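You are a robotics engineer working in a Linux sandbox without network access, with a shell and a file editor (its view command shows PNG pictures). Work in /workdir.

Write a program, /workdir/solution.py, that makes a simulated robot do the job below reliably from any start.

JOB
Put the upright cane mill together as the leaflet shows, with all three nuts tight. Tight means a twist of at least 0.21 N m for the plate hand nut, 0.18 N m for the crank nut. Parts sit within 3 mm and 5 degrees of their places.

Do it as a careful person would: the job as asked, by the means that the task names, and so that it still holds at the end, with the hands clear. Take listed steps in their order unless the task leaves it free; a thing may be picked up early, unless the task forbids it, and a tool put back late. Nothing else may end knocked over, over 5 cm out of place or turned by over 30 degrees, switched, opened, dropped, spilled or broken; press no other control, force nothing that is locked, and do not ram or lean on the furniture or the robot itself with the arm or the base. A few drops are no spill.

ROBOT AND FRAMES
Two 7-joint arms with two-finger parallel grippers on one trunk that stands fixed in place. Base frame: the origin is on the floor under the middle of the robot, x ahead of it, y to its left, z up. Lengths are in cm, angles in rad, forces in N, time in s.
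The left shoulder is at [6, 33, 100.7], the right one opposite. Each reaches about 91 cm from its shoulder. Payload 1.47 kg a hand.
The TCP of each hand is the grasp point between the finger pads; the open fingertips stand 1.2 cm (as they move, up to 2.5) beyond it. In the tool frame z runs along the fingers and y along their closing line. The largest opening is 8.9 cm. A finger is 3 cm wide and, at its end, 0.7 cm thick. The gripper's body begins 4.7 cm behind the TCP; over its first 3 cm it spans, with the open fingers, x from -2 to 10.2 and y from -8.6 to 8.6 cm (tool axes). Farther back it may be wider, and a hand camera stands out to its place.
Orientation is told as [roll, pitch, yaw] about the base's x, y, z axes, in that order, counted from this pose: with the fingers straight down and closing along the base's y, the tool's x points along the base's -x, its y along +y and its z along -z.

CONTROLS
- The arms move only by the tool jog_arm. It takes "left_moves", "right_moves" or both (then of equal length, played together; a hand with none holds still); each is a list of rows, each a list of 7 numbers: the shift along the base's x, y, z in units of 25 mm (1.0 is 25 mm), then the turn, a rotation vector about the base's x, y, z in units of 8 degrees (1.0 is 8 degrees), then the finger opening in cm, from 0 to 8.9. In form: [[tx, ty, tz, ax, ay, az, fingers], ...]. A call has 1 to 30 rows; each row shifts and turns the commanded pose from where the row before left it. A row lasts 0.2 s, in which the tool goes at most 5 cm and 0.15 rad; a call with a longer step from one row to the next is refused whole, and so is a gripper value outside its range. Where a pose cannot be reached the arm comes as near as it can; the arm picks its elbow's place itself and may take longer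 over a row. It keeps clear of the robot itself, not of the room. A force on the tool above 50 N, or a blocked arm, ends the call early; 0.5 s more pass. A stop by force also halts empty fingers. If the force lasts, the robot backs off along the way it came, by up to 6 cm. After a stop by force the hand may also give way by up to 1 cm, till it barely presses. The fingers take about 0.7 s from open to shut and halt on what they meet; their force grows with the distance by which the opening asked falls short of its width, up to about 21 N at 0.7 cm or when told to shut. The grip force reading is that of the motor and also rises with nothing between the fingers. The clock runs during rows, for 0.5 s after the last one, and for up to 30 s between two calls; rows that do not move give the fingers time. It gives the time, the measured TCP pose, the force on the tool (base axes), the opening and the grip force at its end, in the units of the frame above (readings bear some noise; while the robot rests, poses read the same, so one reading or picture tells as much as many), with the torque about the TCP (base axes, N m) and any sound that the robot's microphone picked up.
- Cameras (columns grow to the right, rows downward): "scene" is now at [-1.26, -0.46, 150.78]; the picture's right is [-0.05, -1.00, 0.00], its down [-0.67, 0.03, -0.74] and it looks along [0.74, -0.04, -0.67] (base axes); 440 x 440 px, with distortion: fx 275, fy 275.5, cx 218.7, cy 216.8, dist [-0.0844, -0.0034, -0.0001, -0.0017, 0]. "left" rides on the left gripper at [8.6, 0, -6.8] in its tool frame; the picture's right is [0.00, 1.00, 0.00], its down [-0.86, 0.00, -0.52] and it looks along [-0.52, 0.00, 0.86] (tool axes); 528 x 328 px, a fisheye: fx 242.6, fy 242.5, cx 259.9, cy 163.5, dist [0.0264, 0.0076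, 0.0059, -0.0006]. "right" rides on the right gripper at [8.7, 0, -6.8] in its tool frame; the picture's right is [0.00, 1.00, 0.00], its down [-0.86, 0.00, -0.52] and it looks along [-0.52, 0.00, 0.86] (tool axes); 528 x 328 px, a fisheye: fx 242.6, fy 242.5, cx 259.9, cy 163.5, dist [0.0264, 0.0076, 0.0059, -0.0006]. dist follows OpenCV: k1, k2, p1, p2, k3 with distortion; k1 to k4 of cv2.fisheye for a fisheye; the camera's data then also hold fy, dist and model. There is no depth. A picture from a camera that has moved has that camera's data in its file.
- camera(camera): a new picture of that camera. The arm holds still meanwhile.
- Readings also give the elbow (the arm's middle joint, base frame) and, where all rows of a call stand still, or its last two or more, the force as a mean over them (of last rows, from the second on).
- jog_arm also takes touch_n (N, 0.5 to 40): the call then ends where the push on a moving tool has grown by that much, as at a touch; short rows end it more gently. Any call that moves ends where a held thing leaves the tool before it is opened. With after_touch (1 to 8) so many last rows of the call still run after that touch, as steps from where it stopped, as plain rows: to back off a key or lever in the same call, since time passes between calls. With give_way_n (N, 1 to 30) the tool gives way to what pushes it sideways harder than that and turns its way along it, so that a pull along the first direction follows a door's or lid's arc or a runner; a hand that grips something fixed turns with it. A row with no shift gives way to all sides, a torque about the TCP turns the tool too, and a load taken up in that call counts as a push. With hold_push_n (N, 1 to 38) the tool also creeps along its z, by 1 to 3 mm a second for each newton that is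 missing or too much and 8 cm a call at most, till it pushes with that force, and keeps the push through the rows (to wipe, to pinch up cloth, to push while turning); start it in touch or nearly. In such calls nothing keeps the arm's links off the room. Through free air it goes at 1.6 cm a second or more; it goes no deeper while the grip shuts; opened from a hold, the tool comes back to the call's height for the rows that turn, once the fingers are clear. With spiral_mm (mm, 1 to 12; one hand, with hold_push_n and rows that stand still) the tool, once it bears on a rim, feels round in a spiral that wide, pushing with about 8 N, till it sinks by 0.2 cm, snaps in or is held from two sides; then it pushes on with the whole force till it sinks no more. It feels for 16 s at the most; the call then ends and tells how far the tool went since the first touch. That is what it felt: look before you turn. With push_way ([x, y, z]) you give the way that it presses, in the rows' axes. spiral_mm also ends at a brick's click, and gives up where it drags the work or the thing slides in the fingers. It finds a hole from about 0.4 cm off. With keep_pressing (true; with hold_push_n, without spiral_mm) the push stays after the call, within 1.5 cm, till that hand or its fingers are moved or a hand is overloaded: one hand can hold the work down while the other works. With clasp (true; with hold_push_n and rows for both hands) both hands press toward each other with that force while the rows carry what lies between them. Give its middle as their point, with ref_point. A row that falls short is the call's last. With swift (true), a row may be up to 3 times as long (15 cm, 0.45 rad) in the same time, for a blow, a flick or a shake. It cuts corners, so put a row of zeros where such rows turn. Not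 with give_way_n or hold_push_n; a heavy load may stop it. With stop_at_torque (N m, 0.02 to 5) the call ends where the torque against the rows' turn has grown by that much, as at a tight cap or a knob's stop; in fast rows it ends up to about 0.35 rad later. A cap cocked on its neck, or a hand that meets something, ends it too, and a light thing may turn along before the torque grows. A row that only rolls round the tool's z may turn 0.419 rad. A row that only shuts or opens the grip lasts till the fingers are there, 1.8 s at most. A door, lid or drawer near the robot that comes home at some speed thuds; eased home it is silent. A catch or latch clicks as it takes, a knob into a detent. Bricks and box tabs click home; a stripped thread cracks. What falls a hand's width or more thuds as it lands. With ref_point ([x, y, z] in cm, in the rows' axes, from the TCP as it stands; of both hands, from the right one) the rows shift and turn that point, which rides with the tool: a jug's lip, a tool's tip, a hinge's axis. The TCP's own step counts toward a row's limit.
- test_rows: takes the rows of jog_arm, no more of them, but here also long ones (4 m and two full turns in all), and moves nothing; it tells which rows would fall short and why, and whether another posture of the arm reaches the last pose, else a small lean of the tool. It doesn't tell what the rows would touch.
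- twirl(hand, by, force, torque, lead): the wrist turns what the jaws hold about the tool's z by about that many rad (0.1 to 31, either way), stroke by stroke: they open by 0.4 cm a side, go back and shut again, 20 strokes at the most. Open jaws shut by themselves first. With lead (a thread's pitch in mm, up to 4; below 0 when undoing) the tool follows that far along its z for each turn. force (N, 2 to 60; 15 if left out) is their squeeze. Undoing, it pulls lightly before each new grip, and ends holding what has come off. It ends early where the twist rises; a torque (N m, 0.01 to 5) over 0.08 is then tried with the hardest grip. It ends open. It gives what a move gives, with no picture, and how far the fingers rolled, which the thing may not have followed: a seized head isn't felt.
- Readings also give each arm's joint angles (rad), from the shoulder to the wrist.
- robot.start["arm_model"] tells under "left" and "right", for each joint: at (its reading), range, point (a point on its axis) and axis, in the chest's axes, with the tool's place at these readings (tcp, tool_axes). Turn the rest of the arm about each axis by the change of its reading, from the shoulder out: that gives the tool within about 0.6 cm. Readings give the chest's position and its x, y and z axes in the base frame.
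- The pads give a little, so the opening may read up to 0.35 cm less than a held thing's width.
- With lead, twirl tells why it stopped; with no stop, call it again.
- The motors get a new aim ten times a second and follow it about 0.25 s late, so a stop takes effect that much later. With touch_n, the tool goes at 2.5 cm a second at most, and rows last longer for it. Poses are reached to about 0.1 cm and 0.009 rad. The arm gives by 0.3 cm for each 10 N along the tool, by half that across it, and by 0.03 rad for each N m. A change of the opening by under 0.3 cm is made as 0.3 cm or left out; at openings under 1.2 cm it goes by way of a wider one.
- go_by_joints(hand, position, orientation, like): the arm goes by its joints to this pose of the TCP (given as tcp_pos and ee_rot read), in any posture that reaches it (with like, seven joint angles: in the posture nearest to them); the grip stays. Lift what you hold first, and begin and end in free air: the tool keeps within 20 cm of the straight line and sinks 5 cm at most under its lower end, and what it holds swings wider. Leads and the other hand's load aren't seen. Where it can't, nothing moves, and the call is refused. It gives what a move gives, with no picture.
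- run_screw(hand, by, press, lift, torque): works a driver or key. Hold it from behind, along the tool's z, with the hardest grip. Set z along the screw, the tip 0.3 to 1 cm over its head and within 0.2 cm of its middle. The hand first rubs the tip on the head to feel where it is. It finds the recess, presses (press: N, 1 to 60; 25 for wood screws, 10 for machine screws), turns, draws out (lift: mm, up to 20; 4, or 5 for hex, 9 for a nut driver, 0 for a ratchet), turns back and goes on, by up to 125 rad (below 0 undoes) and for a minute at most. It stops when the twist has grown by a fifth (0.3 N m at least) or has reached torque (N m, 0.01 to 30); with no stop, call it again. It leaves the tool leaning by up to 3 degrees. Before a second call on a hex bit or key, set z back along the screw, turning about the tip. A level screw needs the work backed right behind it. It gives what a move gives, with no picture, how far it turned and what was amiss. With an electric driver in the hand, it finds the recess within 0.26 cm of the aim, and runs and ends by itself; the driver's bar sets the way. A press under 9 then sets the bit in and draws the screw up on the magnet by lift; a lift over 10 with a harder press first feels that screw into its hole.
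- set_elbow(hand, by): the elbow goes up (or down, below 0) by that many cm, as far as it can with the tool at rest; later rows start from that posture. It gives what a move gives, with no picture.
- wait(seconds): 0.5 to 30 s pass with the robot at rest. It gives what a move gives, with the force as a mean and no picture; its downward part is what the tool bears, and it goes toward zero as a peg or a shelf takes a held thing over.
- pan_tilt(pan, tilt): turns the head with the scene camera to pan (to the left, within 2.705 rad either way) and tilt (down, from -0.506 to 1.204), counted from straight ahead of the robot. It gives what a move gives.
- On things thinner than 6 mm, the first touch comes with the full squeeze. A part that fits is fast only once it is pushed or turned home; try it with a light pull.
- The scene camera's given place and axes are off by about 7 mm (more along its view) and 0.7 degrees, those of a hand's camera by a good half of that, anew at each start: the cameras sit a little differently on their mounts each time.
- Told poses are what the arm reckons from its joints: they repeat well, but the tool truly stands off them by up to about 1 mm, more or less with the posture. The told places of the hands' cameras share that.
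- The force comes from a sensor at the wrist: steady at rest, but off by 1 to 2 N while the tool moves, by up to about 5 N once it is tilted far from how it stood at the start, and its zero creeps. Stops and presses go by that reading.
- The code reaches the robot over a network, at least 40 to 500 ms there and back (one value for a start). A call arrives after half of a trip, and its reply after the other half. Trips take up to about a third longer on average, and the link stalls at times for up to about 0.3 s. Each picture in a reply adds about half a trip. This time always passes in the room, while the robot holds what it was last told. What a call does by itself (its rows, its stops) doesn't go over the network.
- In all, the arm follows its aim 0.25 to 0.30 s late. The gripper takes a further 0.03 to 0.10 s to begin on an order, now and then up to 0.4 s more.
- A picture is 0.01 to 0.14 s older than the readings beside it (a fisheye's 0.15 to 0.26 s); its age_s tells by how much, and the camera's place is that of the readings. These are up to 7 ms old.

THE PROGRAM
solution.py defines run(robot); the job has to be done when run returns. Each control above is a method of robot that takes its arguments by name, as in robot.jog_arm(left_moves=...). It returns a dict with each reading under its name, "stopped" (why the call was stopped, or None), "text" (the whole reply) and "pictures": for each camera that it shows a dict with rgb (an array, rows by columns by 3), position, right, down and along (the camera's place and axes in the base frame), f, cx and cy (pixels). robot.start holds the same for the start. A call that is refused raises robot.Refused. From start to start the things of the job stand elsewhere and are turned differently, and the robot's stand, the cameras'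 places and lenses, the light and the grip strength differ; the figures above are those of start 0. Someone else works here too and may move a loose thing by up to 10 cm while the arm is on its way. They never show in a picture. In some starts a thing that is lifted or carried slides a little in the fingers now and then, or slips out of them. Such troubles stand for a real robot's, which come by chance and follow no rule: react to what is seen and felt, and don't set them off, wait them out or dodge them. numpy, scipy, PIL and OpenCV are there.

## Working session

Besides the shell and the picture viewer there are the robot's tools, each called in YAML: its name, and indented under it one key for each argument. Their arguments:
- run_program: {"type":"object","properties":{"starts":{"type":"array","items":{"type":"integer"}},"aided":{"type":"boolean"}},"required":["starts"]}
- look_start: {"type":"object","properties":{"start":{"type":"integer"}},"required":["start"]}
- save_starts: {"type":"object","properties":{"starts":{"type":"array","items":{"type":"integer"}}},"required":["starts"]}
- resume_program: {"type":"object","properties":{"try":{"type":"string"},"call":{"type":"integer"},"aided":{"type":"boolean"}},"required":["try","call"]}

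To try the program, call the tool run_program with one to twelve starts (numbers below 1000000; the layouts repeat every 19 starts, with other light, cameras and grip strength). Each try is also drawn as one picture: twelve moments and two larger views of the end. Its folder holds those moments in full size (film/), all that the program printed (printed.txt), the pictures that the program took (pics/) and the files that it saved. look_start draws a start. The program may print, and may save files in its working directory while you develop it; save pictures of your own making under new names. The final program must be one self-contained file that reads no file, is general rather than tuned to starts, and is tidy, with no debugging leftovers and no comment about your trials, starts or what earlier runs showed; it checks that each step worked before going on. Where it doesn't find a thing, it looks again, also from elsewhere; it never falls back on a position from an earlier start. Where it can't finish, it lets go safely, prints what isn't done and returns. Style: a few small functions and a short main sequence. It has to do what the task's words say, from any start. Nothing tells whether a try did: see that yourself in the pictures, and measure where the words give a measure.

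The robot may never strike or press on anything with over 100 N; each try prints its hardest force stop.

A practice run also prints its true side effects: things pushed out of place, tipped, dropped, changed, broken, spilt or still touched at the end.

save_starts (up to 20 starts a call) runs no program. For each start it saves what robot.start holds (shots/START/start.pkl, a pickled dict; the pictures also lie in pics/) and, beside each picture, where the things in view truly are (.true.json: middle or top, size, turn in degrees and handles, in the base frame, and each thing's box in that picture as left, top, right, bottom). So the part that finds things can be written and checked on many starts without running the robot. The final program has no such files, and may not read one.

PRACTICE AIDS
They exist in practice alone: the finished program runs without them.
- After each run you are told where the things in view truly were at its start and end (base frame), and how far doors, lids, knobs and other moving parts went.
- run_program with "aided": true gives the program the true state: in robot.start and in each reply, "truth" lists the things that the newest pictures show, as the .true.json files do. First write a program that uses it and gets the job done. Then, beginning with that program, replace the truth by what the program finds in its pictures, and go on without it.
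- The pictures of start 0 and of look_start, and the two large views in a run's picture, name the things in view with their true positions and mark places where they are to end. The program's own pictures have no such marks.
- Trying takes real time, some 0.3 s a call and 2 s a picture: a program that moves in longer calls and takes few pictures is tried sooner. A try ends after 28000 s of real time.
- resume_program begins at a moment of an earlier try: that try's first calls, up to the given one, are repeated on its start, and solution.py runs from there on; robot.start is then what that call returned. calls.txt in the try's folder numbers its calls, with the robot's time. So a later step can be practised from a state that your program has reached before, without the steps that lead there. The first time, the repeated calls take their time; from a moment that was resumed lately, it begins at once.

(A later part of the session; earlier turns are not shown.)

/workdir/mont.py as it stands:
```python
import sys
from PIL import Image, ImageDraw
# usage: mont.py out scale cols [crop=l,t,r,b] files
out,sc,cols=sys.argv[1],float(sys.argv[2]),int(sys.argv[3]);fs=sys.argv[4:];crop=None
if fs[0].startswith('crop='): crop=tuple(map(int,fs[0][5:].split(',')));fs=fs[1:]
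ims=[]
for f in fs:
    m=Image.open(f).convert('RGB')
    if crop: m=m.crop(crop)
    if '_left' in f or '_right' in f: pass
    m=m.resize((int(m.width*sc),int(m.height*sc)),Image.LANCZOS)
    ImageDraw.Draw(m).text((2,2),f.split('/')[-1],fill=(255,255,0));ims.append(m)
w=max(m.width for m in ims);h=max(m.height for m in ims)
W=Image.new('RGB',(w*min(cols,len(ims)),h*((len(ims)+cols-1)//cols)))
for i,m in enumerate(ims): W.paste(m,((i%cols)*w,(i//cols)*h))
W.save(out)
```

run_program:
  starts: [96,97,98,99,100,101,102,103,104,105,106,107]

```text
start 96: the program ran to its end; ended at 2103 s after 1038 calls; force stops 0; side effects: none; picture: runs/052_start96/film.png
truly, at the start (base frame, cm): brass bush middle [56.3, -24.1, 75.1], turned -80.0 degrees; brass bush middle [61.2, -16.3, 75.1], turned -75.0 degrees; brass bush middle [52.8, -30.8, 75.1], turned -99.0 degrees; brass bush middle [64.0, -24.2, 75.1], turned -85.0 degrees; brass bush middle [57.8, -29.3, 75.1], turned -103.0 degrees; brass bush middle [65.2, -37.6, 75.1], turned -70.0 degrees; driving roller middle [71.0, 37.5, 81.7], turned -90.0 degrees; side roller middle [71.0, 29.0, 79.9], turned -90.0 degrees; side roller middle [71.0, 20.5, 79.9], turned -90.0 degrees; cane guide middle [71.1, 14.2, 78.6], turned -90.0 degrees; spacer sleeve middle [52.1, -37.6, 78.0], turned -87.0 degrees; spacer sleeve middle [53.8, -41.9, 78.0], turned -124.0 degrees; mill top plate middle [60.1, 24.0, 75.5], turned -94.0 degrees; mill crank middle [79.9, -26.6, 76.7], turned -98.0 degrees; plate hand nut middle [70.0, -23.6, 74.9], turned -89.0 degrees; plate hand nut middle [72.4, -31.1, 74.9], turned -67.0 degrees
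truly, at the end (base frame, cm): brass bush middle [56.3, -24.1, 75.1], turned -80.0 degrees; brass bush middle [67.4, 0.9, 77.3], turned -81.0 degrees; brass bush middle [52.8, -30.8, 75.1], turned -99.0 degrees; brass bush middle [67.3, -6.8, 77.3], turned -85.0 degrees; brass bush middle [57.8, -29.3, 75.1], turned -103.0 degrees; brass bush middle [70.6, -3.0, 77.3], turned -71.0 degrees; driving roller middle [71.0, 37.5, 81.7], turned -90.0 degrees; side roller middle [71.0, 29.0, 79.9], turned -90.0 degrees; side roller middle [71.0, 20.5, 79.9], turned -90.0 degrees; cane guide middle [62.2, -2.2, 74.6], turned 179.0 degrees; spacer sleeve middle [52.1, -37.6, 78.0], turned -87.0 degrees; spacer sleeve middle [53.8, -41.9, 78.0], turned -124.0 degrees; mill top plate middle [60.1, 24.0, 75.5], turned -94.0 degrees; mill crank middle [79.9, -26.6, 76.7], turned -98.0 degrees; plate hand nut middle [70.0, -23.6, 74.9], turned -89.0 degrees; plate hand nut middle [72.4, -31.1, 74.9], turned -67.0 degrees
Trying anew to fit the bush: the bush is no longer where it was
Trying anew to fit the cane guide: stopped in row 8 (left hand): the held thing left the tool; the commanded pose is now the measured one
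Trying anew to fit the cane guide: no cane guide is to be seen
Trying anew to fit the cane guide: no cane guide is to be seen
Trying anew to fit the cane guide: no cane guide is to be seen
Trying anew to fit the cane guide: no cane guide is to be seen
Trying anew to fit the cane guide: no cane guide is to be seen
Trying anew to fit the cane guide: no cane guide is to be seen
Trying anew to fit the cane guide: no cane guide is to be seen
Trying anew to fit the cane guide: no cane guide is to be seen
Trying anew to fit the cane guide: no cane guide is to be seen
Trying anew to fit the cane guide: no cane guide is to be seen
Trying anew to fit the cane guide: no cane guide is to be seen
Stopped: cannot fit the cane guide. Not done: fit the cane guide, fit the roller, fit the roller, fit the roller, fit the spacer sleeve, fit the spacer sleeve, fit the top plate, fit the bush, fit the bush, fit the bush, fit the plate hand nut, tighten the plate hand nut, fit the plate hand nut, tighten the plate hand nut, fit the crank, turn aside the crank, fit the crank nut, tighten the crank nut, turn back the crank

start 97: the program ran to its end; ended at 2072 s after 1041 calls; force stops 0; side effects: none; picture: runs/052_start97/film.png
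truly, at the start (base frame, cm): brass bush middle [53.2, -13.4, 75.1], turned -113.0 degrees; brass bush middle [54.4, -29.6, 75.1], turned -83.0 degrees; brass bush middle [52.0, -34.4, 75.1], turned -91.0 degrees; brass bush middle [59.7, -14.1, 75.1], turned -72.0 degrees; brass bush middle [62.4, -26.2, 75.1], turned -98.0 degrees; brass bush middle [63.3, -31.3, 75.1], turned -118.0 degrees; driving roller middle [71.0, 37.5, 81.7], turned -90.0 degrees; side roller middle [71.0, 29.0, 79.9], turned -90.0 degrees; side roller middle [71.0, 20.5, 79.9], turned -90.0 degrees; cane guide middle [71.1, 14.2, 78.6], turned -90.0 degrees; spacer sleeve middle [57.6, -40.1, 78.0], turned -121.0 degrees; spacer sleeve middle [63.1, -45.2, 78.0], turned -67.0 degrees; mill top plate middle [55.9, 24.5, 75.5], turned -84.0 degrees; mill crank middle [79.9, -18.1, 76.7], turned -61.0 degrees; plate hand nut middle [67.1, -20.8, 74.9], turned -108.0 degrees; plate hand nut middle [71.1, -30.4, 74.9], turned -58.0 degrees
truly, at the end (base frame, cm): brass bush middle [70.6, -3.0, 86.3], turned -126.0 degrees; brass bush middle [67.4, 0.9, 86.3], turned -7.0 degrees; brass bush middle [67.3, -6.7, 86.3], turned 15.0 degrees; driving roller middle [70.6, -3.0, 83.8], turned -96.0 degrees; side roller middle [67.3, -6.8, 82.0], turned -107.0 degrees; side roller middle [67.5, 0.9, 82.0], turned -99.0 degrees; cane guide middle [66.8, -3.0, 79.7], turned -90.0 degrees; spacer sleeve middle [70.0, 4.8, 81.4], turned -93.0 degrees; spacer sleeve middle [70.0, -10.9, 81.4], turned -50.0 degrees; mill top plate middle [68.9, -3.0, 86.9], turned -90.0 degrees; mill crank middle [74.5, -2.9, 91.5], turned 1.0 degrees; plate hand nut middle [70.0, -10.8, 87.3], turned -76.0 degrees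; plate hand nut middle [70.0, 4.8, 87.3], turned -22.0 degrees; crank nut middle [70.7, -3.0, 90.8], turned 121.0 degrees
Trying anew to fit the bush: the bush is no longer where it was
The mill is put together and its three nuts are tight.

start 98: the program ran to its end; ended at 2723 s after 1314 calls; force stops 0; side effects: none; picture: runs/052_start98/film.png
truly, at the start (base frame, cm): brass bush middle [57.0, -16.9, 75.1], turned -64.0 degrees; brass bush middle [54.9, -22.2, 75.1], turned -121.0 degrees; brass bush middle [52.5, -32.4, 75.1], turned -93.0 degrees; brass bush middle [59.9, -23.5, 75.1], turned -113.0 degrees; brass bush middle [74.8, -32.3, 75.1], turned -82.0 degrees; brass bush middle [58.2, -34.5, 75.1], turned -85.0 degrees; driving roller middle [71.0, 37.5, 81.7], turned -90.0 degrees; side roller middle [71.0, 29.0, 79.9], turned -90.0 degrees; side roller middle [71.0, 20.5, 79.9], turned -90.0 degrees; cane guide middle [71.1, 14.2, 78.6], turned -90.0 degrees; spacer sleeve middle [56.2, -44.2, 78.0], turned -67.0 degrees; spacer sleeve middle [73.1, -43.2, 78.0], turned -56.0 degrees; mill top plate middle [59.1, 19.6, 75.5], turned -83.0 degrees; mill crank middle [76.1, -23.3, 76.7], turned -101.0 degrees; plate hand nut middle [69.3, -19.9, 74.9], turned -76.0 degrees; plate hand nut middle [67.3, -25.9, 74.9], turned -85.0 degrees
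truly, at the end (base frame, cm): brass bush middle [67.3, -6.8, 86.3], turned 10.0 degrees; brass bush middle [67.4, 0.9, 86.3], turned -10.0 degrees; brass bush middle [70.7, -3.0, 86.3], turned -162.0 degrees; driving roller middle [70.7, -2.9, 83.8], turned -97.0 degrees; side roller middle [67.3, -6.7, 82.0], turned -106.0 degrees; side roller middle [67.5, 0.9, 82.0], turned -97.0 degrees; cane guide middle [66.7, -3.0, 79.7], turned -90.0 degrees; spacer sleeve middle [70.0, -10.8, 81.4], turned -57.0 degrees; spacer sleeve middle [70.0, 4.8, 81.4], turned -41.0 degrees; mill top plate middle [68.9, -3.0, 86.9], turned -90.0 degrees; mill crank middle [74.6, -2.9, 91.5], turned 0.0 degrees; plate hand nut middle [70.0, -10.8, 87.3], turned -56.0 degrees; plate hand nut middle [70.0, 4.8, 87.3], turned -70.0 degrees; crank nut middle [70.7, -2.9, 90.8], turned 129.0 degrees
Trying anew to fit the roller: stopped in row 7 (left hand): the held thing left the tool; the commanded pose is now the measured one
Trying anew to fit the bush: stopped in row 9 (right hand): the held thing left the tool; the commanded pose is now the measured one
Trying anew to fit the bush: stopped in row 15 (right hand): the held thing left the tool; the commanded pose is now the measured one
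The mill is put together and its three nuts are tight.

start 99: the program ran to its end; ended at 2955 s after 1188 calls; force stops 0; side effects: none; picture: runs/052_start99/film.png
truly, at the start (base frame, cm): brass bush middle [54.4, -14.8, 75.1], turned -118.0 degrees; brass bush middle [54.5, -25.3, 75.1], turned -127.0 degrees; brass bush middle [56.2, -35.2, 75.1], turned -87.0 degrees; brass bush middle [59.9, -12.7, 75.1], turned -83.0 degrees; brass bush middle [61.4, -27.4, 75.1], turned -92.0 degrees; brass bush middle [61.0, -33.2, 75.1], turned -80.0 degrees; driving roller middle [71.0, 37.5, 81.7], turned -90.0 degrees; side roller middle [71.0, 29.0, 79.9], turned -90.0 degrees; side roller middle [71.0, 20.5, 79.9], turned -90.0 degrees; cane guide middle [71.1, 14.2, 78.6], turned -90.0 degrees; spacer sleeve middle [52.2, -45.9, 78.0], turned -94.0 degrees; spacer sleeve middle [70.9, -35.6, 78.0], turned -101.0 degrees; mill top plate middle [58.3, 24.5, 75.5], turned -92.0 degrees; mill crank middle [76.7, -31.3, 76.7], turned -83.0 degrees; plate hand nut middle [70.4, -19.4, 74.9], turned -63.0 degrees; plate hand nut middle [71.1, -29.2, 74.9], turned -111.0 degrees
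truly, at the end (base frame, cm): brass bush middle [67.4, 0.9, 86.3], turned -37.0 degrees; brass bush middle [67.3, -6.8, 86.3], turned 10.0 degrees; brass bush middle [70.6, -3.0, 86.3], turned -74.0 degrees; driving roller middle [70.5, -3.0, 83.8], turned -96.0 degrees; side roller middle [67.3, -6.8, 82.0], turned -105.0 degrees; side roller middle [67.5, 0.9, 82.0], turned -102.0 degrees; cane guide middle [66.8, -3.0, 79.7], turned -90.0 degrees; spacer sleeve middle [70.0, -10.8, 81.4], turned -82.0 degrees; spacer sleeve middle [70.0, 4.9, 81.4], turned -84.0 degrees; mill top plate middle [69.0, -3.0, 86.9], turned -90.0 degrees; mill crank middle [74.4, -3.0, 91.5], turned 1.0 degrees; plate hand nut middle [70.0, -10.8, 87.3], turned -48.0 degrees; plate hand nut middle [70.0, 4.8, 87.3], turned -69.0 degrees; crank nut middle [70.5, -3.0, 90.8], turned 142.0 degrees
Trying anew to fit the bush: stopped in row 7 (right hand): the held thing left the tool; the commanded pose is now the measured one
Trying anew to fit the bush: stopped in row 6 (right hand): the held thing left the tool; the commanded pose is now the measured one
The mill is put together and its three nuts are tight.

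start 100: the program ran to its end; ended at 2368 s after 1066 calls; force stops 0; side effects: none; picture: runs/052_start100/film.png
truly, at the start (base frame, cm): brass bush middle [57.0, -9.8, 75.1], turned -117.0 degrees; brass bush middle [51.9, -30.1, 75.1], turned -90.0 degrees; brass bush middle [56.6, -26.2, 75.1], turned -92.0 degrees; brass bush middle [62.7, -23.1, 75.1], turned -95.0 degrees; brass bush middle [58.7, -18.0, 75.1], turned -68.0 degrees; brass bush middle [64.0, -31.7, 75.1], turned -66.0 degrees; driving roller middle [71.0, 37.5, 81.7], turned -90.0 degrees; side roller middle [71.0, 29.0, 79.9], turned -90.0 degrees; side roller middle [71.0, 20.5, 79.9], turned -90.0 degrees; cane guide middle [71.1, 14.2, 78.6], turned -90.0 degrees; spacer sleeve middle [58.1, -41.3, 78.0], turned -101.0 degrees; spacer sleeve middle [56.7, -32.8, 78.0], turned -64.0 degrees; mill top plate middle [56.7, 20.2, 75.5], turned -90.0 degrees; mill crank middle [75.3, -26.9, 76.7], turned -81.0 degrees; plate hand nut middle [70.6, -18.3, 74.9], turned -90.0 degrees; plate hand nut middle [69.3, -25.5, 74.9], turned -122.0 degrees
truly, at the end (base frame, cm): brass bush middle [70.7, -3.1, 86.3], turned -90.0 degrees; brass bush middle [67.3, -6.8, 86.3], turned 0.0 degrees; brass bush middle [67.5, 0.8, 86.3], turned 9.0 degrees; driving roller middle [70.6, -3.0, 83.8], turned -96.0 degrees; side roller middle [67.3, -6.8, 82.0], turned -106.0 degrees; side roller middle [67.5, 0.9, 82.0], turned -99.0 degrees; cane guide middle [66.7, -3.0, 79.7], turned -90.0 degrees; spacer sleeve middle [70.0, -10.8, 81.4], turned -90.0 degrees; spacer sleeve middle [70.0, 4.9, 81.4], turned -53.0 degrees; mill top plate middle [69.0, -3.1, 86.9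], turned -90.0 degrees; mill crank middle [74.5, -3.0, 91.5], turned 0.0 degrees; plate hand nut middle [70.0, -10.8, 87.3], turned -100.0 degrees; plate hand nut middle [70.0, 4.8, 87.3], turned -82.0 degrees; crank nut middle [70.7, -3.0, 90.8], turned 109.0 degrees
Trying anew to fit the top plate: stopped in row 6 (left hand): the held thing left the tool; the commanded pose is now the measured one
Trying anew to fit the crank: stopped in row 6 (right hand): the held thing left the tool; the commanded pose is now the measured one
The mill is put together and its three nuts are tight.

start 101: the program ran to its end; ended at 2202 s after 1091 calls; force stops 0; side effects: none; picture: runs/052_start101/film.png
truly, at the start (base frame, cm): brass bush middle [58.4, -16.1, 75.1], turned -80.0 degrees; brass bush middle [55.5, -23.7, 75.1], turned -108.0 degrees; brass bush middle [53.1, -36.8, 75.1], turned -75.0 degrees; brass bush middle [65.1, -19.5, 75.1], turned -98.0 degrees; brass bush middle [63.1, -25.1, 75.1], turned -108.0 degrees; brass bush middle [59.0, -37.4, 75.1], turned -77.0 degrees; driving roller middle [71.0, 37.5, 81.7], turned -90.0 degrees; side roller middle [71.0, 29.0, 79.9], turned -90.0 degrees; side roller middle [71.0, 20.5, 79.9], turned -90.0 degrees; cane guide middle [71.1, 14.2, 78.6], turned -90.0 degrees; spacer sleeve middle [53.0, -42.3, 78.0], turned -98.0 degrees; spacer sleeve middle [72.1, -42.9, 78.0], turned -94.0 degrees; mill top plate middle [58.9, 18.2, 75.5], turned -66.0 degrees; mill crank middle [82.7, -28.6, 76.7], turned -78.0 degrees; plate hand nut middle [82.6, -20.0, 74.9], turned -92.0 degrees; plate hand nut middle [74.2, -33.5, 74.9], turned -107.0 degrees
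truly, at the end (base frame, cm): brass bush middle [67.5, 0.9, 86.3], turned 2.0 degrees; brass bush middle [67.4, -6.8, 86.3], turned -46.0 degrees; brass bush middle [70.7, -3.0, 86.3], turned -163.0 degrees; driving roller middle [70.7, -3.0, 83.8], turned -96.0 degrees; side roller middle [67.3, -6.8, 82.0], turned -81.0 degrees; side roller middle [67.5, 0.9, 82.0], turned -99.0 degrees; cane guide middle [66.8, -3.0, 79.7], turned -90.0 degrees; spacer sleeve middle [70.0, -10.9, 81.4], turned -84.0 degrees; spacer sleeve middle [70.0, 4.8, 81.4], turned -74.0 degrees; mill top plate middle [69.0, -2.9, 86.9], turned -90.0 degrees; mill crank middle [74.5, -3.0, 91.5], turned 1.0 degrees; plate hand nut middle [70.0, -10.8, 87.3], turned -30.0 degrees; plate hand nut middle [70.0, 4.8, 87.3], turned -70.0 degrees; crank nut middle [70.7, -3.0, 90.8], turned 121.0 degrees
Trying anew to fit the bush: the bush is no longer where it was
Trying anew to fit the top plate: stopped in row 10 (left hand): the held thing left the tool; the commanded pose is now the measured one
The mill is put together and its three nuts are tight.

start 102: the program ran to its end; ended at 2240 s after 1133 calls; force stops 0; side effects: none; picture: runs/052_start102/film.png
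truly, at the start (base frame, cm): brass bush middle [54.4, -18.3, 75.1], turned -109.0 degrees; brass bush middle [53.4, -29.8, 75.1], turned -89.0 degrees; brass bush middle [52.2, -36.8, 75.1], turned -85.0 degrees; brass bush middle [58.3, -24.1, 75.1], turned -64.0 degrees; brass bush middle [64.4, -23.6, 75.1], turned -124.0 degrees; brass bush middle [58.6, -35.1, 75.1], turned -108.0 degrees; driving roller middle [71.0, 37.5, 81.7], turned -90.0 degrees; side roller middle [71.0, 29.0, 79.9], turned -90.0 degrees; side roller middle [71.0, 20.5, 79.9], turned -90.0 degrees; cane guide middle [71.1, 14.2, 78.6], turned -90.0 degrees; spacer sleeve middle [52.6, -43.5, 78.0], turned -89.0 degrees; spacer sleeve middle [64.2, -36.6, 78.0], turned -98.0 degrees; mill top plate middle [60.1, 24.9, 75.5], turned -99.0 degrees; mill crank middle [78.7, -27.7, 76.7], turned -106.0 degrees; plate hand nut middle [71.9, -20.0, 74.9], turned -87.0 degrees; plate hand nut middle [72.7, -27.9, 74.9], turned -105.0 degrees
truly, at the end (base frame, cm): brass bush middle [67.4, 0.9, 86.3], turned -31.0 degrees; brass bush middle [67.3, -6.8, 86.3], turned 0.0 degrees; brass bush middle [70.6, -3.0, 86.3], turned -90.0 degrees; driving roller middle [70.6, -3.0, 83.8], turned -97.0 degrees; side roller middle [67.3, -6.8, 82.0], turned -106.0 degrees; side roller middle [67.5, 0.9, 82.0], turned -98.0 degrees; cane guide middle [66.8, -3.0, 79.7], turned -91.0 degrees; spacer sleeve middle [70.0, -10.8, 81.4], turned -69.0 degrees; spacer sleeve middle [70.0, 4.9, 81.4], turned -85.0 degrees; mill top plate middle [68.9, -3.0, 86.9], turned -90.0 degrees; mill crank middle [74.5, -3.0, 91.5], turned 0.0 degrees; plate hand nut middle [70.0, -10.8, 87.3], turned -54.0 degrees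; plate hand nut middle [70.0, 4.8, 87.3], turned -104.0 degrees; crank nut middle [70.6, -3.0, 90.8], turned 135.0 degrees
Trying anew to fit the plate hand nut: stopped in row 9 (right hand): the held thing left the tool; the commanded pose is now the measured one
Trying anew to fit the plate hand nut: stopped in row 5 (right hand): the held thing left the tool; the commanded pose is now the measured one
Trying anew to fit the crank nut: stopped in row 7 (right hand): the held thing left the tool; the commanded pose is now the measured one
The mill is put together and its three nuts are tight.

start 103: the program ran to its end; ended at 2125 s after 1039 calls; force stops 0; side effects: none; picture: runs/052_start103/film.png
truly, at the start (base frame, cm): brass bush middle [54.6, -16.4, 75.1], turned -106.0 degrees; brass bush middle [53.3, -26.9, 75.1], turned -58.0 degrees; brass bush middle [52.7, -35.0, 75.1], turned -82.0 degrees; brass bush middle [64.3, -21.7, 75.1], turned -85.0 degrees; brass bush middle [65.7, -28.6, 75.1], turned -91.0 degrees; brass bush middle [58.1, -36.6, 75.1], turned -60.0 degrees; driving roller middle [71.0, 37.5, 81.7], turned -90.0 degrees; side roller middle [71.0, 29.0, 79.9], turned -90.0 degrees; side roller middle [71.0, 20.5, 79.9], turned -90.0 degrees; cane guide middle [71.1, 14.2, 78.6], turned -90.0 degrees; spacer sleeve middle [63.9, -37.5, 78.0], turned -92.0 degrees; spacer sleeve middle [64.8, -46.1, 78.0], turned -102.0 degrees; mill top plate middle [61.0, 25.1, 75.5], turned -80.0 degrees; mill crank middle [76.6, -27.5, 76.7], turned -82.0 degrees; plate hand nut middle [70.4, -19.6, 74.9], turned -108.0 degrees; plate hand nut middle [59.1, -27.3, 74.9], turned -56.0 degrees
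truly, at the end (base frame, cm): brass bush middle [67.4, 0.9, 86.3], turned -29.0 degrees; brass bush middle [67.3, -6.8, 86.3], turned 10.0 degrees; brass bush middle [70.6, -3.0, 86.3], turned -108.0 degrees; driving roller middle [70.7, -3.0, 83.8], turned -96.0 degrees; side roller middle [67.3, -6.8, 82.0], turned -107.0 degrees; side roller middle [67.5, 0.9, 82.0], turned -99.0 degrees; cane guide middle [66.8, -3.0, 79.7], turned -90.0 degrees; spacer sleeve middle [70.1, 4.8, 81.4], turned -71.0 degrees; spacer sleeve middle [70.0, -10.8, 81.4], turned -99.0 degrees; mill top plate middle [68.9, -3.0, 86.9], turned -90.0 degrees; mill crank middle [74.5, -3.0, 91.5], turned 0.0 degrees; plate hand nut middle [70.0, -10.8, 87.3], turned -93.0 degrees; plate hand nut middle [70.0, 4.8, 87.3], turned -24.0 degrees; crank nut middle [70.7, -3.0, 90.8], turned 153.0 degrees
Trying anew to fit the bush: the bush is no longer where it was
The mill is put together and its three nuts are tight.

start 104: the program ran to its end; ended at 2102 s after 1031 calls; force stops 0; side effects: none; picture: runs/052_start104/film.png
truly, at the start (base frame, cm): brass bush middle [56.4, -13.5, 75.1], turned -115.0 degrees; brass bush middle [54.1, -21.0, 75.1], turned -113.0 degrees; brass bush middle [53.4, -28.7, 75.1], turned -84.0 degrees; brass bush middle [64.8, -23.3, 75.1], turned -99.0 degrees; brass bush middle [62.6, -29.3, 75.1], turned -89.0 degrees; brass bush middle [56.7, -34.1, 75.1], turned -96.0 degrees; driving roller middle [71.0, 37.5, 81.7], turned -90.0 degrees; side roller middle [71.0, 29.0, 79.9], turned -90.0 degrees; side roller middle [71.0, 20.5, 79.9], turned -90.0 degrees; cane guide middle [71.1, 14.2, 78.6], turned -90.0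 degrees; spacer sleeve middle [68.1, -44.5, 78.0], turned -127.0 degrees; spacer sleeve middle [63.7, -35.7, 78.0], turned -84.0 degrees; mill top plate middle [56.1, 19.6, 75.5], turned -91.0 degrees; mill crank middle [76.7, -26.6, 76.7], turned -92.0 degrees; plate hand nut middle [62.3, -17.5, 74.9], turned -121.0 degrees; plate hand nut middle [71.8, -20.0, 74.9], turned -120.0 degrees
truly, at the end (base frame, cm): brass bush middle [67.4, 0.8, 86.3], turned -29.0 degrees; brass bush middle [67.3, -6.8, 86.3], turned -26.0 degrees; brass bush middle [70.6, -3.0, 86.3], turned -80.0 degrees; driving roller middle [70.7, -3.0, 83.8], turned -97.0 degrees; side roller middle [67.3, -6.8, 82.0], turned -106.0 degrees; side roller middle [67.4, 0.9, 82.0], turned -98.0 degrees; cane guide middle [66.8, -3.0, 79.7], turned -90.0 degrees; spacer sleeve middle [70.0, -10.8, 81.4], turned -111.0 degrees; spacer sleeve middle [70.1, 4.8, 81.4], turned -60.0 degrees; mill top plate middle [68.9, -3.1, 86.9], turned -90.0 degrees; mill crank middle [74.5, -3.0, 91.5], turned 0.0 degrees; plate hand nut middle [70.0, 4.8, 87.3], turned -61.0 degrees; plate hand nut middle [70.0, -10.8, 87.3], turned -116.0 degrees; crank nut middle [70.7, -3.0, 90.8], turned 130.0 degrees
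Trying anew to fit the bush: the bush is no longer where it was
The mill is put together and its three nuts are tight.

start 105: the program ran to its end; ended at 2008 s after 993 calls; force stops 0; side effects: none; picture: runs/052_start105/film.png
truly, at the start (base frame, cm): brass bush middle [56.9, -20.2, 75.1], turned -61.0 degrees; brass bush middle [52.0, -24.2, 75.1], turned -93.0 degrees; brass bush middle [55.4, -33.7, 75.1], turned -88.0 degrees; brass bush middle [62.3, -19.8, 75.1], turned -89.0 degrees; brass bush middle [63.6, -25.6, 75.1], turned -105.0 degrees; brass bush middle [75.0, -37.3, 75.1], turned -59.0 degrees; driving roller middle [71.0, 37.5, 81.7], turned -90.0 degrees; side roller middle [71.0, 29.0, 79.9], turned -90.0 degrees; side roller middle [71.0, 20.5, 79.9], turned -90.0 degrees; cane guide middle [71.1, 14.2, 78.6], turned -90.0 degrees; spacer sleeve middle [68.0, -45.7, 78.0], turned -70.0 degrees; spacer sleeve middle [60.8, -38.4, 78.0], turned -65.0 degrees; mill top plate middle [58.1, 26.1, 75.5], turned -101.0 degrees; mill crank middle [83.0, -26.4, 76.7], turned -80.0 degrees; plate hand nut middle [59.4, -11.4, 74.9], turned -86.0 degrees; plate hand nut middle [70.4, -24.1, 74.9], turned -114.0 degrees
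truly, at the end (base frame, cm): brass bush middle [70.7, -3.1, 86.3], turned -90.0 degrees; brass bush middle [67.4, 0.8, 86.3], turned -8.0 degrees; brass bush middle [67.3, -6.9, 86.3], turned 16.0 degrees; driving roller middle [70.7, -3.1, 83.8], turned -96.0 degrees; side roller middle [67.3, -6.8, 82.0], turned -108.0 degrees; side roller middle [67.4, 0.8, 82.0], turned -99.0 degrees; cane guide middle [66.8, -3.0, 79.7], turned -90.0 degrees; spacer sleeve middle [69.9, -10.8, 81.4], turned -47.0 degrees; spacer sleeve middle [70.0, 4.9, 81.4], turned -53.0 degrees; mill top plate middle [68.9, -3.1, 86.9], turned -90.0 degrees; mill crank middle [74.5, -3.0, 91.5], turned 0.0 degrees; plate hand nut middle [70.0, -10.8, 87.3], turned -14.0 degrees; plate hand nut middle [70.0, 4.8, 87.3], turned -68.0 degrees; crank nut middle [70.7, -3.1, 90.8], turned 155.0 degrees
The mill is put together and its three nuts are tight.

start 106: the program ran to its end; ended at 2439 s after 1083 calls; force stops 0; side effects: none; picture: runs/052_start106/film.png
truly, at the start (base frame, cm): brass bush middle [60.9, -17.6, 75.1], turned -67.0 degrees; brass bush middle [55.4, -23.2, 75.1], turned -120.0 degrees; brass bush middle [55.3, -36.0, 75.1], turned -100.0 degrees; brass bush middle [60.2, -22.4, 75.1], turned -84.0 degrees; brass bush middle [55.8, -30.7, 75.1], turned -114.0 degrees; brass bush middle [61.2, -35.7, 75.1], turned -112.0 degrees; driving roller middle [71.0, 37.5, 81.7], turned -90.0 degrees; side roller middle [71.0, 29.0, 79.9], turned -90.0 degrees; side roller middle [71.0, 20.5, 79.9], turned -90.0 degrees; cane guide middle [71.1, 14.2, 78.6], turned -90.0 degrees; spacer sleeve middle [53.4, -42.5, 78.0], turned -83.0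 degrees; spacer sleeve middle [72.3, -37.5, 78.0], turned -70.0 degrees; mill top plate middle [57.0, 20.3, 75.5], turned -84.0 degrees; mill crank middle [82.4, -16.7, 76.7], turned -65.0 degrees; plate hand nut middle [66.8, -21.5, 74.9], turned -69.0 degrees; plate hand nut middle [74.0, -31.7, 74.9], turned -96.0 degrees
truly, at the end (base frame, cm): brass bush middle [67.4, 0.8, 86.3], turned 12.0 degrees; brass bush middle [70.6, -3.0, 86.3], turned -108.0 degrees; brass bush middle [67.4, -6.9, 86.3], turned -63.0 degrees; driving roller middle [70.6, -3.0, 83.8], turned -3.0 degrees; side roller middle [67.4, -6.9, 82.0], turned 173.0 degrees; side roller middle [67.3, 0.8, 82.0], turned 178.0 degrees; cane guide middle [66.7, -3.0, 79.7], turned -90.0 degrees; spacer sleeve middle [69.9, -10.8, 81.4], turned -46.0 degrees; spacer sleeve middle [70.0, 4.8, 81.4], turned -41.0 degrees; mill top plate middle [68.9, -3.0, 86.9], turned -91.0 degrees; mill crank middle [70.8, 1.0, 91.3], turned 87.0 degrees; plate hand nut middle [70.0, -10.8, 87.3], turned -27.0 degrees; plate hand nut middle [70.0, 4.8, 87.3], turned -56.0 degrees; crank nut middle [59.1, -13.8, 74.9], turned -7.0 degrees
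Trying anew to fit the crank nut: stopped in row 12 (right hand): the held thing left the tool; the commanded pose is now the measured one
Trying anew to tighten the crank nut: the crank nut is not on its thread
Trying anew to tighten the crank nut: the crank nut is not on its thread
Trying anew to tighten the crank nut: the crank nut is not on its thread
Trying anew to tighten the crank nut: the crank nut is not on its thread
Trying anew to tighten the crank nut: the crank nut is not on its thread
Trying anew to tighten the crank nut: the crank nut is not on its thread
Trying anew to tighten the crank nut: the crank nut is not on its thread
Trying anew to tighten the crank nut: the crank nut is not on its thread
Trying anew to tighten the crank nut: the crank nut is not on its thread
Trying anew to tighten the crank nut: the crank nut is not on its thread
Trying anew to tighten the crank nut: the crank nut is not on its thread
Trying anew to tighten the crank nut: the crank nut is not on its thread
Stopped: cannot tighten the crank nut. Not done: tighten the crank nut, turn back the crank

start 107: the program ran to its end; ended at 2132 s after 1007 calls; force stops 0; side effects: none; picture: runs/052_start107/film.png
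truly, at the start (base frame, cm): brass bush middle [60.3, -16.2, 75.1], turned -99.0 degrees; brass bush middle [52.7, -24.3, 75.1], turned -65.0 degrees; brass bush middle [54.9, -31.3, 75.1], turned -83.0 degrees; brass bush middle [58.3, -10.3, 75.1], turned -114.0 degrees; brass bush middle [67.2, -18.5, 75.1], turned -87.0 degrees; brass bush middle [59.7, -26.5, 75.1], turned -65.0 degrees; driving roller middle [71.0, 37.5, 81.7], turned -90.0 degrees; side roller middle [71.0, 29.0, 79.9], turned -90.0 degrees; side roller middle [71.0, 20.5, 79.9], turned -90.0 degrees; cane guide middle [71.1, 14.2, 78.6], turned -90.0 degrees; spacer sleeve middle [67.8, -45.2, 78.0], turned -118.0 degrees; spacer sleeve middle [61.6, -44.3, 78.0], turned -63.0 degrees; mill top plate middle [55.8, 16.2, 75.5], turned -98.0 degrees; mill crank middle [77.4, -16.8, 76.7], turned -91.0 degrees; plate hand nut middle [77.1, -26.3, 74.9], turned -90.0 degrees; plate hand nut middle [66.3, -32.4, 74.9], turned -127.0 degrees
truly, at the end (base frame, cm): brass bush middle [67.4, 0.9, 86.3], turned -18.0 degrees; brass bush middle [67.3, -6.8, 86.3], turned 0.0 degrees; brass bush middle [70.7, -3.0, 86.3], turned -127.0 degrees; driving roller middle [70.6, -3.0, 83.8], turned -96.0 degrees; side roller middle [67.3, -6.8, 82.0], turned -106.0 degrees; side roller middle [67.5, 0.9, 82.0], turned -99.0 degrees; cane guide middle [66.8, -3.0, 79.7], turned -90.0 degrees; spacer sleeve middle [70.0, 4.8, 81.4], turned -83.0 degrees; spacer sleeve middle [70.0, -10.8, 81.4], turned -56.0 degrees; mill top plate middle [68.9, -3.0, 86.9], turned -90.0 degrees; mill crank middle [74.5, -3.0, 91.5], turned 0.0 degrees; plate hand nut middle [70.0, -10.8, 87.3], turned -96.0 degrees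; plate hand nut middle [70.0, 4.8, 87.3], turned -80.0 degrees; crank nut middle [70.6, -3.0, 90.8], turned 139.0 degrees
The mill is put together and its three nuts are tight.
```

```bash
cd /workdir; ls runs/052_start106/pics | grep png | sort -n | tail -22 | tr '\n' ' '; echo; ls runs/052_start96/pics | grep png | sort -n | sed -n '40,110p' | tr '\n' ' '; cat dev/t40.py; cat dev/picpos.py
```

```text
666_right.png 791_right.png 794_right.png 797_right.png 800_right.png 814_right.png 817_right.png 820_right.png 831_right.png 840_right.png 843_right.png 853_right.png 857_right.png 860_right.png 863_right.png 866_right.png 869_right.png 873_right.png 876_right.png 887_right.png 890_right.png 893_right.png 
165_right.png 169_right.png 172_right.png 182_right.png 190_right.png 196_left.png 199_left.png 203_left.png 206_left.png 218_left.png 221_left.png 225_left.png 228_left.png 231_left.png 234_left.png 238_left.png 241_left.png 244_left.png 247_left.png 251_left.png 254_left.png 258_left.png 261_left.png 264_left.png 267_left.png 270_left.png 274_left.png 277_left.png 280_left.png 283_left.png 288_left.png 291_left.png 294_left.png 297_left.png 300_left.png 303_left.png 307_left.png 310_left.png 313_left.png 316_left.png 319_left.png 323_left.png 327_left.png 330_left.png 333_left.png 336_left.png 339_left.png 343_left.png 346_left.png 349_left.png 352_left.png 356_left.png 359_left.png 362_left.png 368_right.png 371_right.png 374_right.png 377_right.png 380_right.png 384_right.png 387_right.png 390_right.png 393_right.png 400_left.png 403_left.png 406_left.png 409_left.png 412_left.png 416_left.png 419_left.png 422_left.png import sys,json,numpy as np
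sys.path.insert(0,'dev')
from PIL import Image
import final_v7 as S
np.set_printoptions(precision=2,suppress=True)
def V(p):
    d=json.load(open(p+'.json'));d={k:(np.array(v) if isinstance(v,list) else v) for k,v in d.items()};d['rgb']=np.array(Image.open(p+'.png').convert('RGB'));return S.View(d,np.zeros(6))
if __name__=='__main__':
  for n in 411,446,486:
    v=V(f'dev/keep/037_82/pics/{n}_left');p=S.find_casting(v,75,False);q=p.copy();q[0]=57.6;print(n,p,'end',S.on(p,[-.6,-9.3,0]),'->',S.on(q,[-.6,-9.3,0]))
  print(S.fit(V('dev/keep/037_82/pics/500_left'),S.CASTING,[70.6,-3,94.2,0],.5))
import sys,glob,json,numpy as np
d,a,b=sys.argv[1],int(sys.argv[2]),int(sys.argv[3])
fs=sorted(glob.glob(d+'/pics/*.json'),key=lambda f:int(f.split('/')[-1].split('_')[0]))
fs=[f for f in fs if 'true' not in f and not f.split('/')[-1].startswith('000')]
calls=[l.split() for l in open(d+'/calls.txt') if 'camera' in l]
for f,c in zip(fs,calls):
    if a<=int(c[0])<=b: print(c[0],f.split('/')[-1][:-5],np.round(json.load(open(f))['position']).astype(int).tolist(),end='; ')
```

View /workdir/runs/052_start96/film.png

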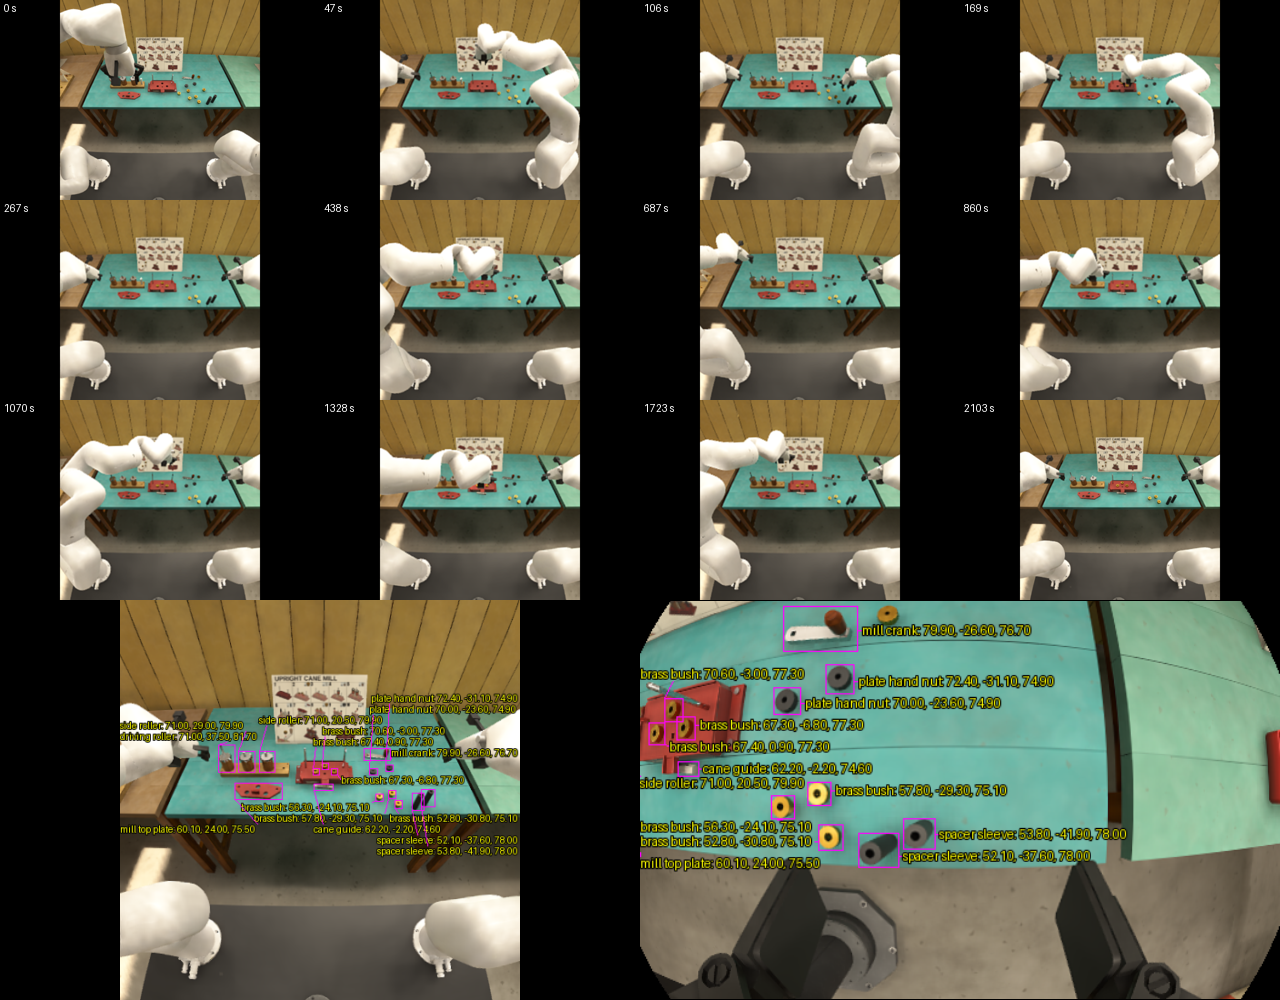

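```bash
cd /workdir && P=runs/052_start96/pics; Q=runs/052_start106/pics; python3 mont.py /tmp/m.png 1 3 $P/218_left.png $P/225_left.png $P/234_left.png $P/254_left.png $P/228_left.png $Q/887_right.png $Q/890_right.png $Q/893_right.png $Q/876_right.png; python3 dev/picpos.py runs/052_start96 150 260; echo; python3 dev/picpos.py runs/052_start106 800 900; mkdir -p dev/keep/052_96 dev/keep/052_106; cp -r $P dev/keep/052_96/; cp -r $Q dev/keep/052_106/
```

```text
150 182_right [74, 1, 92]; 157 190_right [60, 1, 110]; 162 196_left [56, 18, 110]; 165 199_left [69, 25, 110]; 168 203_left [54, -1, 110]; 171 206_left [72, 14, 99]; 182 218_left [60, -3, 110]; 185 221_left [72, 1, 110]; 188 225_left [67, -3, 110]; 191 228_left [56, 18, 110]; 194 231_left [69, 25, 110]; 197 234_left [53, -1, 110]; 200 238_left [50, 30, 110]; 203 241_left [75, 11, 110]; 206 244_left [75, 38, 110]; 209 247_left [62, 44, 110]; 212 251_left [71, -3, 110]; 215 254_left [58, -14, 110]; 218 258_left [56, 18, 110]; 221 261_left [69, 25, 110]; 224 264_left [54, -1, 110]; 227 267_left [50, 30, 110]; 230 270_left [75, 11, 110]; 233 274_left [75, 38, 110]; 236 277_left [62, 44, 110]; 239 280_left [72, -3, 110]; 242 283_left [58, -14, 110]; 246 288_left [60, -3, 110]; 249 291_left [72, 1, 110]; 252 294_left [67, -3, 110]; 255 297_left [56, 18, 110]; 258 300_left [69, 25, 110]; 
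800 866_right [53, -5, 110]; 803 869_right [49, -36, 110]; 806 873_right [74, -17, 110]; 809 876_right [87, -38, 89]; 820 887_right [64, -3, 110]; 823 890_right [75, -7, 110]; 826 893_right [70, -3, 110]; 
```

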